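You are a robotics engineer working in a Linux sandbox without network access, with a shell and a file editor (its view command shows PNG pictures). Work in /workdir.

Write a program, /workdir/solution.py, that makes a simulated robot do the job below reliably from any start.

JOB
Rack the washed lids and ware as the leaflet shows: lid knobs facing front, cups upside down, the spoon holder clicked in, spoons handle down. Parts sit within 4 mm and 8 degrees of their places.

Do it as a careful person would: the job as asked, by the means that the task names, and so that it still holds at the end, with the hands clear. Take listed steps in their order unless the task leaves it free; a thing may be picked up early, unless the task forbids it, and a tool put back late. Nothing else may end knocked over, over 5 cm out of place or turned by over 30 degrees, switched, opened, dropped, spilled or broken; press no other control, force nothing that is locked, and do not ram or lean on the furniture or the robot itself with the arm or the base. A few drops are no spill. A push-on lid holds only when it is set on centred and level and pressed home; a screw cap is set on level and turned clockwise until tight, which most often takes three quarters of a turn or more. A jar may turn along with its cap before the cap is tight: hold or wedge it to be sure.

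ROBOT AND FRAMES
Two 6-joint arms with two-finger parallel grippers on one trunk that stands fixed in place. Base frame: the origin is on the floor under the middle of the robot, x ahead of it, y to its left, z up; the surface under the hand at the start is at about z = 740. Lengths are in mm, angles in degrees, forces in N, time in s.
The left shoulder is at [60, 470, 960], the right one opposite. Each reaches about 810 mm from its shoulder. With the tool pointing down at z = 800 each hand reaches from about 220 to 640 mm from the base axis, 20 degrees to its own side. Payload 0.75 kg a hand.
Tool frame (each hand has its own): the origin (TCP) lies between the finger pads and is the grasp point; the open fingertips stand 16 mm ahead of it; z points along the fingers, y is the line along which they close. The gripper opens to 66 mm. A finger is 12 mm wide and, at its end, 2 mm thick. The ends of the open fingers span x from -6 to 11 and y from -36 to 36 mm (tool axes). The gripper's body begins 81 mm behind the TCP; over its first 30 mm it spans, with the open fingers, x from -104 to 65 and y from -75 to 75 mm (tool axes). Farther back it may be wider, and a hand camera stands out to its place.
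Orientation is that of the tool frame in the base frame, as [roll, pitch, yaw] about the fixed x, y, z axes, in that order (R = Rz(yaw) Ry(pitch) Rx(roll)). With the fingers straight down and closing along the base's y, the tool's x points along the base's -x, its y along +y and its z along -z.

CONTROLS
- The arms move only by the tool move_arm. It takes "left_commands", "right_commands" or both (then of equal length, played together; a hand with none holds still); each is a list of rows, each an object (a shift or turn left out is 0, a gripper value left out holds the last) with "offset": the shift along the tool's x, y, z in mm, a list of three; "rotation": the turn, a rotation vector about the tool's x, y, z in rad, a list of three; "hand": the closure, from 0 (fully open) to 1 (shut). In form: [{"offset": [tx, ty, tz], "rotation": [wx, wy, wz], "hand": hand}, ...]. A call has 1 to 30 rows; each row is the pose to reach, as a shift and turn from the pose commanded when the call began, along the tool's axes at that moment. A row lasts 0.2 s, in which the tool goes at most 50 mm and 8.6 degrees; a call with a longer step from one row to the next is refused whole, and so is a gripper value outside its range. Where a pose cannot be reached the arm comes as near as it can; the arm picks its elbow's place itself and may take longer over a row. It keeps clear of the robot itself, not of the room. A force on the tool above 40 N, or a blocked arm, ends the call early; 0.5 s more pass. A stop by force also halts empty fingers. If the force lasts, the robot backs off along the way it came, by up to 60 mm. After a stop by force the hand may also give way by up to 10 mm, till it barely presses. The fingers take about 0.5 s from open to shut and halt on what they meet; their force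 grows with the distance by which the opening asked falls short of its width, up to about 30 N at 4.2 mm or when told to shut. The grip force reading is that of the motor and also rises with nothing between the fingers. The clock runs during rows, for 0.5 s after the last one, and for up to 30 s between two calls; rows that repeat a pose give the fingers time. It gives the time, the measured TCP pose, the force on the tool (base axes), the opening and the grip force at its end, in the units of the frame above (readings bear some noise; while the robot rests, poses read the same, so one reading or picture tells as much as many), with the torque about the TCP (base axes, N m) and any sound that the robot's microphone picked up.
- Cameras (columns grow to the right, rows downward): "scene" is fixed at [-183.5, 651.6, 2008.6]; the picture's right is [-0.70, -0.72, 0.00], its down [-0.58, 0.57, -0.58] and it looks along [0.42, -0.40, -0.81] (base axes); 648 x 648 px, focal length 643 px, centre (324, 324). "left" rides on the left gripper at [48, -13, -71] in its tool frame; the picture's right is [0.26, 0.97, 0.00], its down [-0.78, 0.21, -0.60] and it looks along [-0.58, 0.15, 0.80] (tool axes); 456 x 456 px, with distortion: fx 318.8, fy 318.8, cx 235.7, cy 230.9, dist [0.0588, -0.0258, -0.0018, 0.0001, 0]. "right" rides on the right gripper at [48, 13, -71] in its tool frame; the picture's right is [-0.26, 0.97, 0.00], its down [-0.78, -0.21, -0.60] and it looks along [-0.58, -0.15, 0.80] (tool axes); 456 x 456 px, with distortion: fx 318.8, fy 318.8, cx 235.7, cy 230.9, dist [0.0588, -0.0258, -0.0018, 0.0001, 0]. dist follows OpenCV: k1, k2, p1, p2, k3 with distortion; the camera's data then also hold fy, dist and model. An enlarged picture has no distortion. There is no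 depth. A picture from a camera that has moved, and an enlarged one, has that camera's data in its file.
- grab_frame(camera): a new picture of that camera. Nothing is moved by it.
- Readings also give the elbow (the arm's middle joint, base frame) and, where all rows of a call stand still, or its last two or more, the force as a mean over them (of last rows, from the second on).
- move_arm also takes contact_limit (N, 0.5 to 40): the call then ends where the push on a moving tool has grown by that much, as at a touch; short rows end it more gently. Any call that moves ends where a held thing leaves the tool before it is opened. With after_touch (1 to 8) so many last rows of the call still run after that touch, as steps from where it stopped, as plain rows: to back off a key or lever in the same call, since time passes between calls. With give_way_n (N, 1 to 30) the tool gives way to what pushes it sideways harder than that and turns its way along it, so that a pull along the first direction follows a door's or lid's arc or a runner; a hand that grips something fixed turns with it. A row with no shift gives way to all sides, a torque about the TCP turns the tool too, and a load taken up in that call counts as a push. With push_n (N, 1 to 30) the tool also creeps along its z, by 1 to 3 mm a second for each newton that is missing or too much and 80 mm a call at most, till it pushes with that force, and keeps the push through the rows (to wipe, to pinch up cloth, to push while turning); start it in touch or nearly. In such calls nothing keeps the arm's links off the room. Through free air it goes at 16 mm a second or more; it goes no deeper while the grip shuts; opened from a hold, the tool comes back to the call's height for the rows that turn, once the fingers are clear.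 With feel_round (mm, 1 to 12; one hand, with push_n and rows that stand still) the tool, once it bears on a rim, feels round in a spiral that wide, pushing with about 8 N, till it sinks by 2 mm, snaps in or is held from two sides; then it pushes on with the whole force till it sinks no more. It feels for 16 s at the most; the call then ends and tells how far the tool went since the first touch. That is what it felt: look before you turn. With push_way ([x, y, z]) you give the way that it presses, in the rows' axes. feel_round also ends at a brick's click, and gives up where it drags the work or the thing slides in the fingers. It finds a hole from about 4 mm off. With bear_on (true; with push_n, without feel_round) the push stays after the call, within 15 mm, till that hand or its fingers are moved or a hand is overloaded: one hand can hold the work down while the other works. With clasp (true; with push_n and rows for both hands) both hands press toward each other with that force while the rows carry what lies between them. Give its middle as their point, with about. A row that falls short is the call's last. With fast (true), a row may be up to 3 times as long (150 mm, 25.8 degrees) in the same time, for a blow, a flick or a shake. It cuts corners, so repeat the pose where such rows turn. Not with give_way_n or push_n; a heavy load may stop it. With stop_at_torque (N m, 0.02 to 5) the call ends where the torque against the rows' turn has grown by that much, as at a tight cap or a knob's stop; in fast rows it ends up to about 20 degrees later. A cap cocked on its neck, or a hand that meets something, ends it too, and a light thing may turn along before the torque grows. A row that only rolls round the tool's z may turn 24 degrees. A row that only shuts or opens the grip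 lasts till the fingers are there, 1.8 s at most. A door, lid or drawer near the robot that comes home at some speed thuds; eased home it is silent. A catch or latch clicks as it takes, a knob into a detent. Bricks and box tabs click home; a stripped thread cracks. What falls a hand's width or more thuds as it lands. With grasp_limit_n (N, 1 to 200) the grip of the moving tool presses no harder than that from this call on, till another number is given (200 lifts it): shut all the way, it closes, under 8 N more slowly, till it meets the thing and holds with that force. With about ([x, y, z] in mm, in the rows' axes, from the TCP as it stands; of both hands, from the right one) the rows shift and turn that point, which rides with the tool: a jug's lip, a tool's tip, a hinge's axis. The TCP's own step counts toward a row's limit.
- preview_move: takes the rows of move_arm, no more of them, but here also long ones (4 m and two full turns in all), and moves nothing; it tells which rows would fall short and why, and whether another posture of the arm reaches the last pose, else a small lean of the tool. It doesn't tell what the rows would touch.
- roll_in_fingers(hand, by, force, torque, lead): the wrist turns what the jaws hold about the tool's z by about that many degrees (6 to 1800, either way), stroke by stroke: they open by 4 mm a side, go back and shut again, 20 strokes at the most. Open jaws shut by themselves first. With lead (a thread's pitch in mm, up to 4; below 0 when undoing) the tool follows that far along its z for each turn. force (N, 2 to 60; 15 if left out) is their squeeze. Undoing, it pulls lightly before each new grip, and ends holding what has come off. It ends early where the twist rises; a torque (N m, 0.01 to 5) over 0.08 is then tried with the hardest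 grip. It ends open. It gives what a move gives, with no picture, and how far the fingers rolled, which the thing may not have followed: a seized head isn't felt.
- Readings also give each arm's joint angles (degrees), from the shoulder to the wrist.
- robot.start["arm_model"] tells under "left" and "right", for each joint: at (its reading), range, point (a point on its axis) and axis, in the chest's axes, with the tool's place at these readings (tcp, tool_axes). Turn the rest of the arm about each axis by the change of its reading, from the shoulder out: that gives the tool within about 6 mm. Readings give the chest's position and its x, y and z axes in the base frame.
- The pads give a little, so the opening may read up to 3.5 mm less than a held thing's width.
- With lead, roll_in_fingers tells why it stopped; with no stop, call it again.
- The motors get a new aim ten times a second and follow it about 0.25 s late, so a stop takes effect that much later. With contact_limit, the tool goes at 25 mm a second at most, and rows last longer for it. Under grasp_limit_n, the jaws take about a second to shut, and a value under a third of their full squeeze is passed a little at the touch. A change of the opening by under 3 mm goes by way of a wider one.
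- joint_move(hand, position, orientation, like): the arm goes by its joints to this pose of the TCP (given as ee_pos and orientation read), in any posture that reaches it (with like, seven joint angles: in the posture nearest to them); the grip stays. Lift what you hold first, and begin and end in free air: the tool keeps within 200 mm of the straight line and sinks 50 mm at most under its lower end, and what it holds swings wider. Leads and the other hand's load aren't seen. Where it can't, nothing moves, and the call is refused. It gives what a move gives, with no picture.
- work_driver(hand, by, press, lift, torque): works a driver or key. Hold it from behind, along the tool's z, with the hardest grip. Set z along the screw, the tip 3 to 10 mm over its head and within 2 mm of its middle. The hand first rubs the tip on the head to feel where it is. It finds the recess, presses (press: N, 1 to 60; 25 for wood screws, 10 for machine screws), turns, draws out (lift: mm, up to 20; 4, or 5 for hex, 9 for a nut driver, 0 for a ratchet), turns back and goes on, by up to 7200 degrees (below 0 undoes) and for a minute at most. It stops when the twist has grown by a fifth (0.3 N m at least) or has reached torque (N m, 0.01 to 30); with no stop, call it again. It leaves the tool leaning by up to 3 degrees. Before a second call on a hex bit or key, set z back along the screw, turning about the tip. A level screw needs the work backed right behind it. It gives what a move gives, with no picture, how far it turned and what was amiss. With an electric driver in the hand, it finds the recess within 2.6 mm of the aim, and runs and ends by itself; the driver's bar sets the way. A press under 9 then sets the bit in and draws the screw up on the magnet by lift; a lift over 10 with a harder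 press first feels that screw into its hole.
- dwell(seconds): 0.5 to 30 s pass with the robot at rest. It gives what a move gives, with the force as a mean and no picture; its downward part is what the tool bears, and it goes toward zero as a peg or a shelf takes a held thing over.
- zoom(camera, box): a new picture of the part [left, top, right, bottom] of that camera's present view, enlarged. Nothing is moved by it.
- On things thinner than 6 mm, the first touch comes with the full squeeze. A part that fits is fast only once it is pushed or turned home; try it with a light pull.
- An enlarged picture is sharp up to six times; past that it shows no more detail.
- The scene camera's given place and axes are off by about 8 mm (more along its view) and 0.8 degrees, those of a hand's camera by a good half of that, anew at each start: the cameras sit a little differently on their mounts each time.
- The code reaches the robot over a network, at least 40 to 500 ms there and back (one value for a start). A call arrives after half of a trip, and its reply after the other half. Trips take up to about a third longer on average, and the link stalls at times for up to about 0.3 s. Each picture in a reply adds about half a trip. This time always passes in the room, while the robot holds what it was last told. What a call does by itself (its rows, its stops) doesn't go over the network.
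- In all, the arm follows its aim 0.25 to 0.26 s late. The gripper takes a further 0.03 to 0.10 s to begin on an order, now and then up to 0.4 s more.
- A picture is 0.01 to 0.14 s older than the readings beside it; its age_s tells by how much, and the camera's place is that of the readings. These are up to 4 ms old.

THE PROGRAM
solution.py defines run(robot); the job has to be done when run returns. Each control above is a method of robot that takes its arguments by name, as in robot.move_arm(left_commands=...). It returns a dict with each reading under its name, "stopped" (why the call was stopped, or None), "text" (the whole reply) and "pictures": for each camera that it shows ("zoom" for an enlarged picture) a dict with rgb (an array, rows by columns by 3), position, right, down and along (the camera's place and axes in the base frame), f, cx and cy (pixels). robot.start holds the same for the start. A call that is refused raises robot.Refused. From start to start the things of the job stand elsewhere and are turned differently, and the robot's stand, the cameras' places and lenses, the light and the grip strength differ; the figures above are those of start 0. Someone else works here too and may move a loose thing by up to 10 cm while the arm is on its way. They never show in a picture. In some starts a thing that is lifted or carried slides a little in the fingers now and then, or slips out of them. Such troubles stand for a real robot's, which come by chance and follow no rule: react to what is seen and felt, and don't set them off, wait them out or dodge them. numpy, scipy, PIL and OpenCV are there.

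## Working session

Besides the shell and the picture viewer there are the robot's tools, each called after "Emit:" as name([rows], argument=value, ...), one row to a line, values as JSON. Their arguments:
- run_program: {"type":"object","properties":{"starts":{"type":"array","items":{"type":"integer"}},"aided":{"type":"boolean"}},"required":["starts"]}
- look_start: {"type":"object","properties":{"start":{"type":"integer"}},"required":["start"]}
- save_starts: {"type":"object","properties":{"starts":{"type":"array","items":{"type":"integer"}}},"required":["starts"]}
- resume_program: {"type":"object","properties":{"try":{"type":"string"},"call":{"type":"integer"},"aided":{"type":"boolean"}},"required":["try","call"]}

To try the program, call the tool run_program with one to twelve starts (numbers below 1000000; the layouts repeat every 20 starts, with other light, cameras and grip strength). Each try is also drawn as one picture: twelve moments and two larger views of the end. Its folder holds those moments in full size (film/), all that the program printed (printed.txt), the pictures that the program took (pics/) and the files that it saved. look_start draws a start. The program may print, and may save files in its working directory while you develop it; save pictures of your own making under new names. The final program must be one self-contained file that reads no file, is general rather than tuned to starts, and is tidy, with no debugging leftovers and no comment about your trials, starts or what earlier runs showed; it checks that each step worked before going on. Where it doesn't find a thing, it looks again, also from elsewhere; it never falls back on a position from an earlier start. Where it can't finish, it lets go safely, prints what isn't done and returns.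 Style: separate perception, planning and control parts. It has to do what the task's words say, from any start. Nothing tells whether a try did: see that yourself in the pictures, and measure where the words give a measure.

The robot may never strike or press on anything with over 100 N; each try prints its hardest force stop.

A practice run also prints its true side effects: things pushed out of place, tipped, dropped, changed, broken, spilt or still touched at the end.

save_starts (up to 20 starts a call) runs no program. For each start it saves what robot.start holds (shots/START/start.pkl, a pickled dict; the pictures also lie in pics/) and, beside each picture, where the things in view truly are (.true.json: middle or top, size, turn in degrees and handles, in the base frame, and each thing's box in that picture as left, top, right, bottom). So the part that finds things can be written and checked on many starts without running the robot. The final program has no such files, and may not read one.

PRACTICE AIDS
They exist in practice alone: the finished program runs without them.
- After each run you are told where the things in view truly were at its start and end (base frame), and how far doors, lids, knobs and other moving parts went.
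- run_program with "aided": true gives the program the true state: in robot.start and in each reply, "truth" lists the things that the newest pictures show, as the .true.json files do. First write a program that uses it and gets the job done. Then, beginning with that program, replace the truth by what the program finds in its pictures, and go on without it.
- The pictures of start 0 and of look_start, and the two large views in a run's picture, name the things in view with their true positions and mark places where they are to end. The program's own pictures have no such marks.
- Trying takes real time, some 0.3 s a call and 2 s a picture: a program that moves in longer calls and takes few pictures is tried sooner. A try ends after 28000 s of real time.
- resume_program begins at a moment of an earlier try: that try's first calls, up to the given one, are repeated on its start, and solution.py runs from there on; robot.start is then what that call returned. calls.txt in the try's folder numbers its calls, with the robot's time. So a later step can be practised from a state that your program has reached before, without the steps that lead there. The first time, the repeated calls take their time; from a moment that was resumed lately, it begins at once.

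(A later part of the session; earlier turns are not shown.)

View /tmp/a.png

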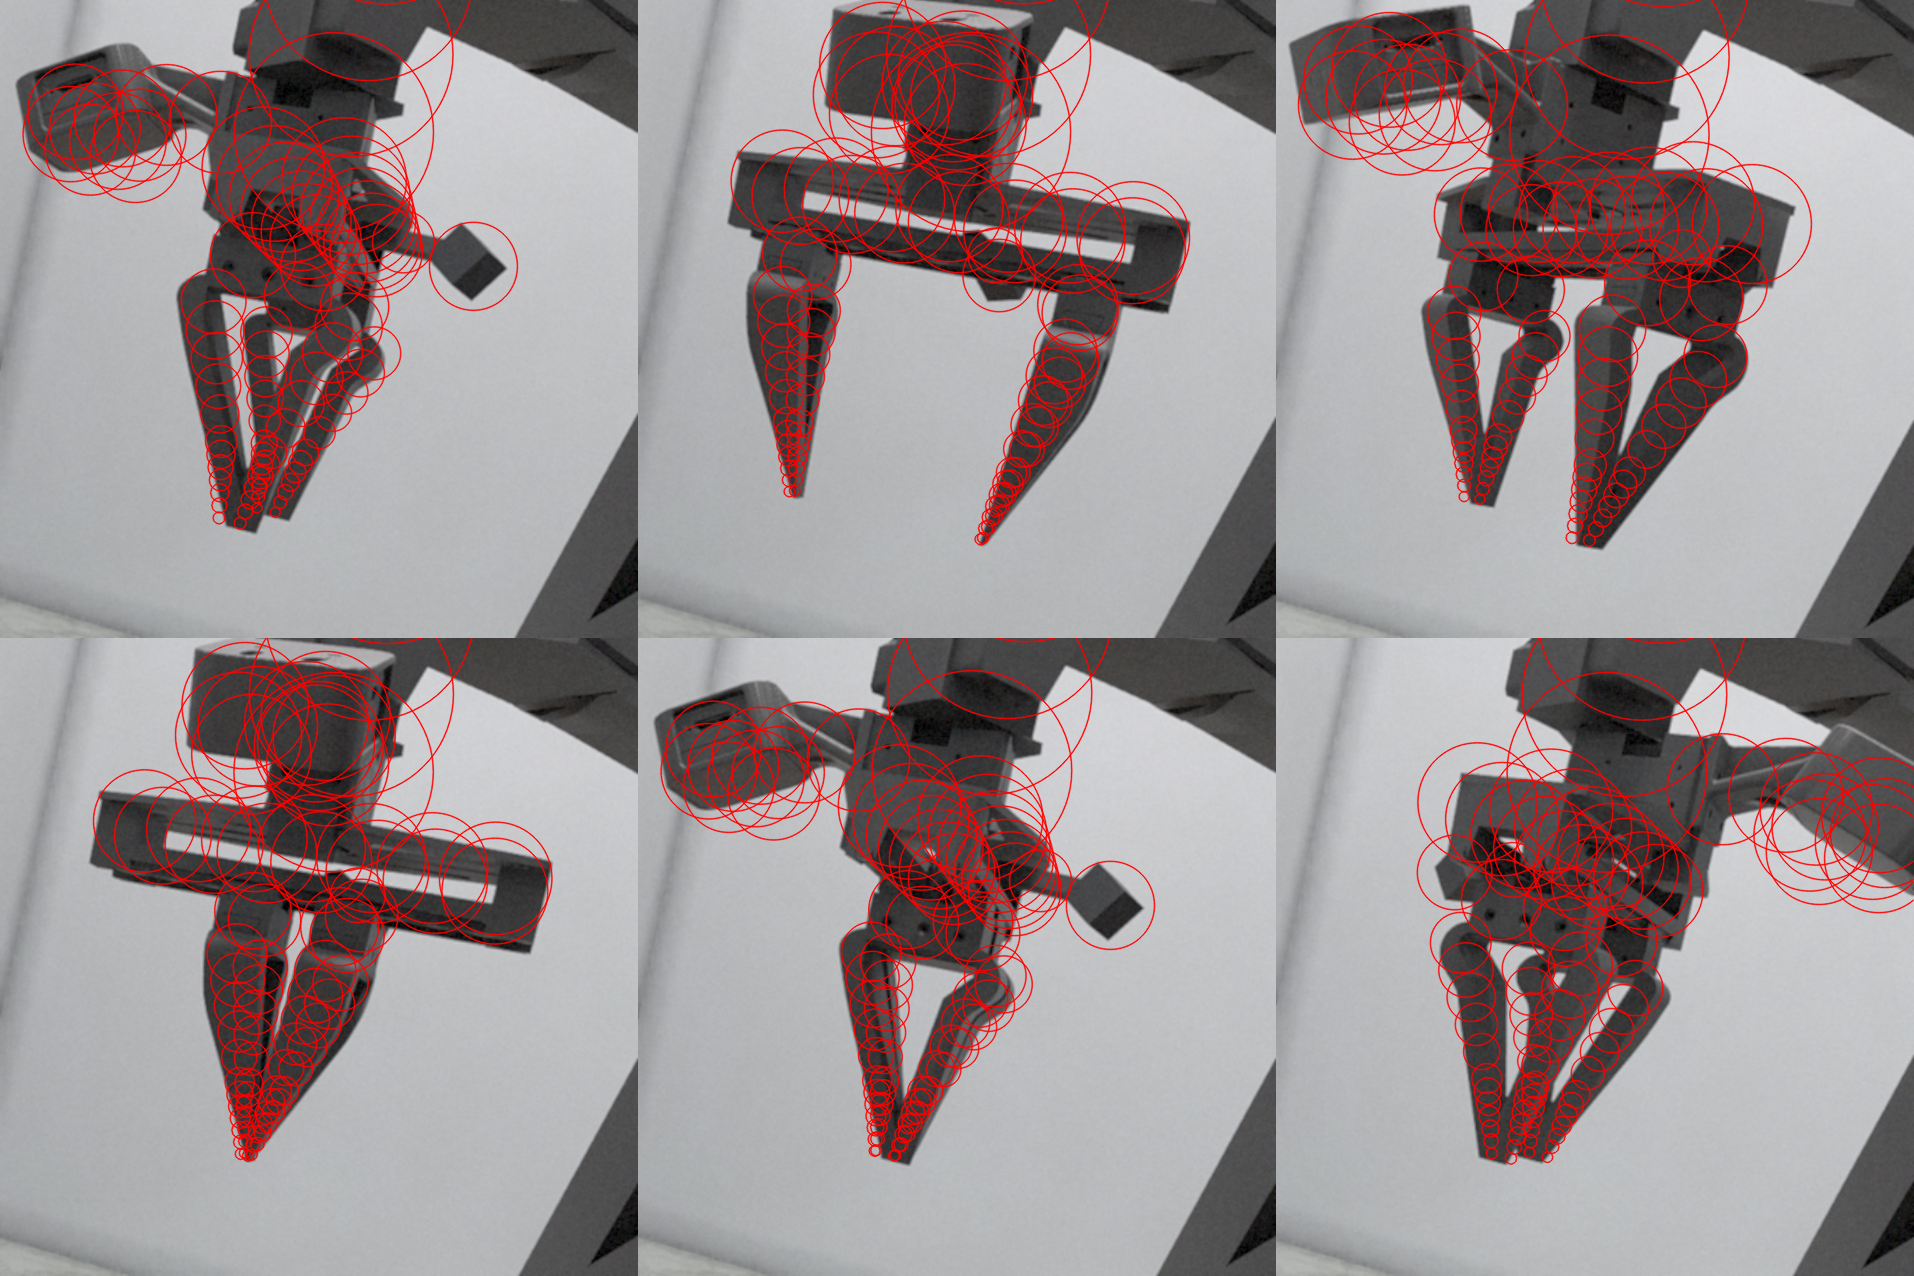

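```bash
cd /workdir; ls; ls dev dev/src runs; cat dev/src/10_geometry.py; cat dev/src/20_robot.py
```

```text
dev
pics
runs
shots
solution.py
start0
dev:
base0.py
base1.py
cal.pkl
f1.py
f2.py
k1.pkl
k1.py
k2.py
kin.py
logm.py
m1.py
m2.py
mont.py
rk0.py
rk1.pkl
rk1.py
rk2.pkl
rk2.py
rk3.pkl
rk3.py
src
vlib.py

dev/src:
10_geometry.py
20_robot.py

runs:
002_start1
003_start0
004_start0
005_start0
005_start15
005_start2
006_start0
"""Racks a plate, three lids, a spoon holder, four spoons, three tumblers and two bowls as the leaflet shows.

Parts of this file: geometry, measures, perception, planning, control, and the job itself.
Lengths are in mm, angles in degrees unless a name says otherwise; poses are 4 x 4 matrices.
"""
import itertools
import math

import cv2
import numpy as np
from scipy import ndimage
from scipy.spatial.transform import Rotation

# ======================================================================================================================
# Geometry
# ======================================================================================================================

EX, EY, EZ = np.eye(3)
DEG = math.pi / 180
norm = np.linalg.norm


def unit(v):
    v = np.asarray(v, float)
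    return v / np.maximum(norm(v, axis=-1, keepdims=True), 1e-9)


def shift(x=0.0, y=0.0, z=0.0):
    pose = np.eye(4)
    pose[:3, 3] = x, y, z
    return pose


def turn(axis, angle):
    """Rotation about the axis 0, 1 or 2; an array of angles gives an array of poses."""
    angle = np.asarray(angle, float) * DEG
    i, j = (axis + 1) % 3, (axis + 2) % 3
    pose = np.zeros(angle.shape + (4, 4))
    pose[..., axis, axis] = pose[..., 3, 3] = 1
    pose[..., i, i] = pose[..., j, j] = np.cos(angle)
    pose[..., j, i] = np.sin(angle)
    pose[..., i, j] = -pose[..., j, i]
    return pose


def rot_x(angle):
    return turn(0, angle)


def rot_y(angle):
    return turn(1, angle)


def rot_z(angle):
    return turn(2, angle)


def frame(origin, z, x=None):
    """The pose at origin whose z is the given one and whose x is nearest to the given one."""
    z = unit(z)
    if x is None:
        x = EX if abs(z[0]) < 0.9 else EY
    y = unit(np.cross(z, x))
    pose = shift(*origin)
    pose[:3, :3] = np.c_[np.cross(y, z), y, z]
    return pose


def inverse(pose):
    out = np.zeros_like(pose)
    out[..., :3, :3] = np.swapaxes(pose[..., :3, :3], -1, -2)
    out[..., :3, 3] = -np.einsum("...ij,...j->...i", out[..., :3, :3], pose[..., :3, 3])
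    out[..., 3, 3] = 1
    return out


def apply(pose, points):
    """Points (n, 3) under one pose or under each of many; a single point (3,) under one pose."""
    points = np.asarray(points, float)
    if points.ndim == 1:
        return pose[..., :3, :3] @ points + pose[..., :3, 3]
    return points @ np.swapaxes(pose[..., :3, :3], -1, -2) + pose[..., None, :3, 3]


def from_twist(twist):
    """Pose from [shift, rotation vector in degrees]."""
    twist = np.asarray(twist, float)
    pose = np.zeros(twist.shape[:-1] + (4, 4))
    pose[..., :3, :3] = Rotation.from_rotvec(twist[..., 3:] * DEG).as_matrix()
    pose[..., :3, 3] = twist[..., :3]
    pose[..., 3, 3] = 1
    return pose


def to_twist(pose):
    return np.concatenate([pose[..., :3, 3], Rotation.from_matrix(pose[..., :3, :3]).as_rotvec() / DEG], -1)


def between(a, b, share):
    """The pose that share of the straight way from a to b."""
    return a @ from_twist(np.multiply.outer(share, to_twist(inverse(a) @ b)))


def angle_between(a, b):
    return math.acos(np.clip(unit(a) @ unit(b), -1, 1)) / DEG


def heading(pose):
    return math.atan2(pose[1, 0], pose[0, 0]) / DEG


def circle(count):
    angle = (np.arange(count) + 0.5) * 2 * math.pi / count
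    return np.c_[np.cos(angle), np.sin(angle), np.zeros(count)]


def grid(*ranges):
    return np.array(list(itertools.product(*ranges)), float)


class Solids:
    """A set of boxes and cylinders, for distances and lines of sight. A cylinder's axis is its own z."""

    def __init__(self, poses=(), halves=(), rounds=()):
        self.poses = np.reshape(poses, (-1, 4, 4))
        self.halves = np.reshape(halves, (-1, 3))
        self.rounds = np.array(rounds, bool)

    @staticmethod
    def box(corner, opposite):
        corner, opposite = np.array(corner, float), np.array(opposite, float)
        return Solids(shift(*(corner + opposite) / 2), abs(opposite - corner) / 2, [False])

    @staticmethod
    def rod(start, end, radius):
        start, end = np.array(start, float), np.array(end, float)
        return Solids(frame((start + end) / 2, end - start), [radius, radius, norm(end - start) / 2], [True])

    @staticmethod
    def disc(radius, low, high):
        return Solids.rod([0, 0, low], [0, 0, high], radius)

    @staticmethod
    def join(parts):
        parts = [Solids(), *parts]
        return Solids(*(np.concatenate([getattr(p, key) for p in parts]) for key in ("poses", "halves", "rounds")))

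    def __add__(self, other):
        return Solids.join([self, other])

    def moved(self, pose):
        return Solids(pose @ self.poses, self.halves, self.rounds)

    def grown(self, by):
        return Solids(self.poses, np.maximum(self.halves + by, 0.01), self.rounds)

    def only(self, chosen):
        return Solids(self.poses[chosen], self.halves[chosen], self.rounds[chosen])

    def _local(self, points):
        return (points[None] - self.poses[:, None, :3, 3]) @ self.poses[:, :3, :3]

    def distances(self, points):
        """Signed distance of each point from each solid, as (solids, points)."""
        local = abs(self._local(points))
        local[self.rounds, :, 0] = np.hypot(local[self.rounds, :, 0], local[self.rounds, :, 1])
        local[self.rounds, :, 1] = -1e6
        local -= self.halves[:, None]
        return norm(np.maximum(local, 0), axis=2) + np.minimum(local.max(2), 0)

    def gap(self, balls, far=60.0):
        """The least distance, at most far, from balls given as rows [x, y, z, radius]."""
        if not len(balls) or not len(self.rounds):
            return far
        middle = (balls[:, :3].min(0) + balls[:, :3].max(0)) / 2
        extent = (norm(balls[:, :3] - middle, axis=1) + balls[:, 3]).max()
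        near = self.only(self.distances(middle[None])[:, 0] < extent + far)
        return float((near.distances(balls[:, :3]) - balls[:, 3]).min(initial=far))

    def hide(self, eye, points):
        """Which of the points are hidden from the eye."""
        if not len(points) or not len(self.rounds):
            return np.zeros(len(points), bool)
        start = self._local(eye[None])
        way = self._local(points) - start
        way[abs(way) < 1e-9] = 1e-9
        first, second = (-self.halves[:, None] - start) / way, (self.halves[:, None] - start) / way
        enter, leave = np.minimum(first, second).max(2), np.maximum(first, second).min(2)
        a = (way[..., :2] ** 2).sum(2)
        b = (way[..., :2] * start[..., :2]).sum(2)
        root = b * b - a * ((start[..., :2] ** 2).sum(2) - self.halves[:, :1] ** 2)
        half = np.sqrt(np.maximum(root, 0))
        rounds = self.rounds[:, None]
        enter = np.where(rounds, np.maximum(enter, (-b - half) / a), enter)
        leave = np.where(rounds, np.minimum(leave, (-b + half) / a), leave)
        return ((enter < leave) & (enter < 1) & (leave > 0)).any(0)


def ball_chain(start, end, first_radius, last_radius, count):
    share = np.linspace(0, 1, count)[:, None]
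    return (1 - share) * np.r_[start, first_radius] + share * np.r_[end, last_radius]


def ball_ring(radius, height, ball, count):
    return np.c_[circle(count) * radius + [0, 0, height], np.full(count, ball)]


def move_balls(pose, balls):
    return np.c_[apply(pose, balls[:, :3]), balls[:, 3]]


# ======================================================================================================================
# Measures of the robot
# ======================================================================================================================

SIDES = ("left", "right")
MIRROR = {"left": -1, "right": 1}
DOWN = rot_y(180)
JOINT_LOW = np.array([-175.0, -104, 2, -175, -105, -175])
JOINT_HIGH = np.array([175.0, 70, 178, 175, 126, 175])
JOINT_AXES = (2, 1, 1, 0, 1, 0)
UPPER_ARM, ELBOW_OFFSET, FOREARM, HAND_LENGTH = 300.0, 59.55, 300.0, 200.0
LINKS = [np.eye(4), np.eye(4), shift(ELBOW_OFFSET, 0, UPPER_ARM) @ rot_y(-90), shift(200), shift(100), shift(70)]
FLANGE_TO_TOOL = shift(130) @ rot_y(90)
LINK_MASSES = [(1, 0.79, (20, 0, 260)), (2, 0.32, (105, 0, 0)), (3, 0.41, (51, 0, 0)), (4, 0.115, (47, 0, 10)),
               (5, 0.59, (66, 0, 14))]
FULL_OPENING = 66.0
FINGERTIP = 16.0


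def camera_mount(side):
    """A hand camera's nominal pose in the tool frame."""
    sign = MIRROR[side]
    return frame([48.0, 12.8 * sign, -70.8], [-0.5768, -0.1526 * sign, 0.8025], [-0.256 * sign, 0.9667, 0])


def link_poses(joints):
    """Poses of the six links and the tool in the shoulder's frame, as (..., 7, 4, 4)."""
    joints = np.asarray(joints, float)
    poses, pose = [], np.eye(4)
    for i, (link, axis) in enumerate(zip(LINKS, JOINT_AXES)):
        pose = pose @ link @ turn(axis, joints[..., i])
        poses.append(pose)
    return np.stack(poses + [pose @ FLANGE_TO_TOOL], -3)


def tool_pose(joints):
    return link_poses(joints)[..., 6, :, :]


def solve_joints(pose):
    """Both wrist postures (..., 2, 6) that give a tool pose in the shoulder's frame; NaN where it is out of reach."""
    wrist = pose[..., :3, 3] - HAND_LENGTH * pose[..., :3, 2]
    out = np.hypot(wrist[..., 0], wrist[..., 1])
    span = np.hypot(out, wrist[..., 2])
    upper, bend = math.hypot(UPPER_ARM, ELBOW_OFFSET), math.atan2(ELBOW_OFFSET, UPPER_ARM) / DEG
    span = np.where((span > 30) & (span < upper + FOREARM), span, np.nan)
    waist = np.arctan2(wrist[..., 1], wrist[..., 0]) / DEG
    rise = np.arctan2(wrist[..., 2], out) + np.arccos((upper ** 2 + span ** 2 - FOREARM ** 2) / (2 * upper * span))
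    shoulder = 90 - bend - rise / DEG
    elbow = 180 + bend - np.arccos((upper ** 2 + FOREARM ** 2 - span ** 2) / (2 * upper * FOREARM)) / DEG
    rest = rot_y(90 - shoulder - elbow) @ rot_z(-waist) @ pose @ rot_y(-90)
    return np.stack([np.stack([waist, shoulder, elbow,
                               np.arctan2(sign * rest[..., 1, 0], -sign * rest[..., 2, 0]) / DEG,
                               sign * np.arccos(np.clip(rest[..., 0, 0], -1, 1)) / DEG,
                               np.arctan2(sign * rest[..., 0, 1], sign * rest[..., 0, 2]) / DEG], -1)
                     for sign in (1, -1)], -2)


def nearest_joints(pose, near):
    """The posture for a pose that is nearest to the given one, its rolls unwrapped towards it."""
    options = near + (solve_joints(pose) - near + 180) % 360 - 180
    return options[np.argmin(np.nan_to_num(abs(options - near).sum(1), nan=1e9))]


def gravity_torques(joints):
    """What the arm's own weight puts on each joint, in N m."""
    poses = link_poses(joints)
    torques = np.zeros(6)
    for link, mass, centre in LINK_MASSES:
        levers = (apply(poses[link], centre) - poses[:link + 1, :3, 3]) / 1000
        axes = poses[np.arange(link + 1), :3, JOINT_AXES[:link + 1]]
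        torques[:link + 1] += (np.cross(levers, [0, 0, -9.81 * mass]) * axes).sum(1)
    return torques


def finger_balls(opening):
    """Both fingers in the tool frame. Each is a wedge-shaped frame of two struts."""
    parts = []
    for sign in (-1, 1):
        for tip, middle, root in ((-3.5, -7.0, -17.0), (3.5, 9.0, 25.0)):
            ends = [[x, sign * (opening / 2 + y), z] for x, y, z in ((tip, 1.3, 14.2), (middle, 6.5, -10), (root, 15, -52))]
            parts += [ball_chain(ends[0], ends[1], 1.9, 5.0, 7)[:-1], ball_chain(ends[1], ends[2], 5.0, 10.0, 6)]
        parts.append(ball_chain([-8, sign * (opening / 2 + 15), -68], [14, sign * (opening / 2 + 15), -68], 13, 13, 2))
    return np.vstack(parts)


def hand_balls(side):
    """The gripper without its fingers: rail, motor, bracket and camera."""
    return np.vstack([ball_chain([-8, -60, -92], [-8, 60, -92], 18, 18, 7), ball_chain([16, -60, -92], [16, 60, -92], 18, 18, 7),
                      ball_chain([0, 0, -120], [0, 0, -200], 34, 36, 4), ball_chain([-40, 0, -118], [-60, 0, -118], 18, 18, 2),
                      np.c_[grid([-90, -72], [-11, 11], [-112, -104]), np.full(8, 17)],
                      ball_chain([32, 13 * MIRROR[side], -85], [55, 13 * MIRROR[side], -81], 10, 14, 2)])


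def hand_solids(opening):
    """The gripper as something that blocks the view, in the tool frame."""
    parts = [Solids.box([-24, -76, -108], [32, 76, -76]), Solids.box([-104, -23, -128], [-40, 23, -88]),
             Solids.rod([0, 0, -108], [0, 0, -200], 34)]
    for sign in (-1, 1):
        for tip, root in ((-1.0, -17.0), (1.0, 25.0)):
            ends = [np.array([tip, sign * (opening / 2 + 1), 17.0]), np.array([root, sign * (opening / 2 + 15), -56.0])]
            for low, high, radius in ((0, 0.25, 5.5), (0.25, 0.55, 8.5), (0.55, 1.0, 12.0)):
                parts.append(Solids.rod(ends[0] + low * (ends[1] - ends[0]), ends[0] + high * (ends[1] - ends[0]), radius))
    return Solids.join(parts)


def limb_ends(links):
    """Upper arm, elbow and forearm as (start, end, radius), from the link poses."""
    bend = apply(links[1], [0, 0, UPPER_ARM])
    points = links[:, :3, 3]
    return [(points[1], bend, 40), (bend, points[2], 50), (points[2], apply(links[2], [240, 0, 0]), 42),
            (apply(links[2], [200, 0, 0]), apply(links[3], [125, 0, 0]), 46)]
```

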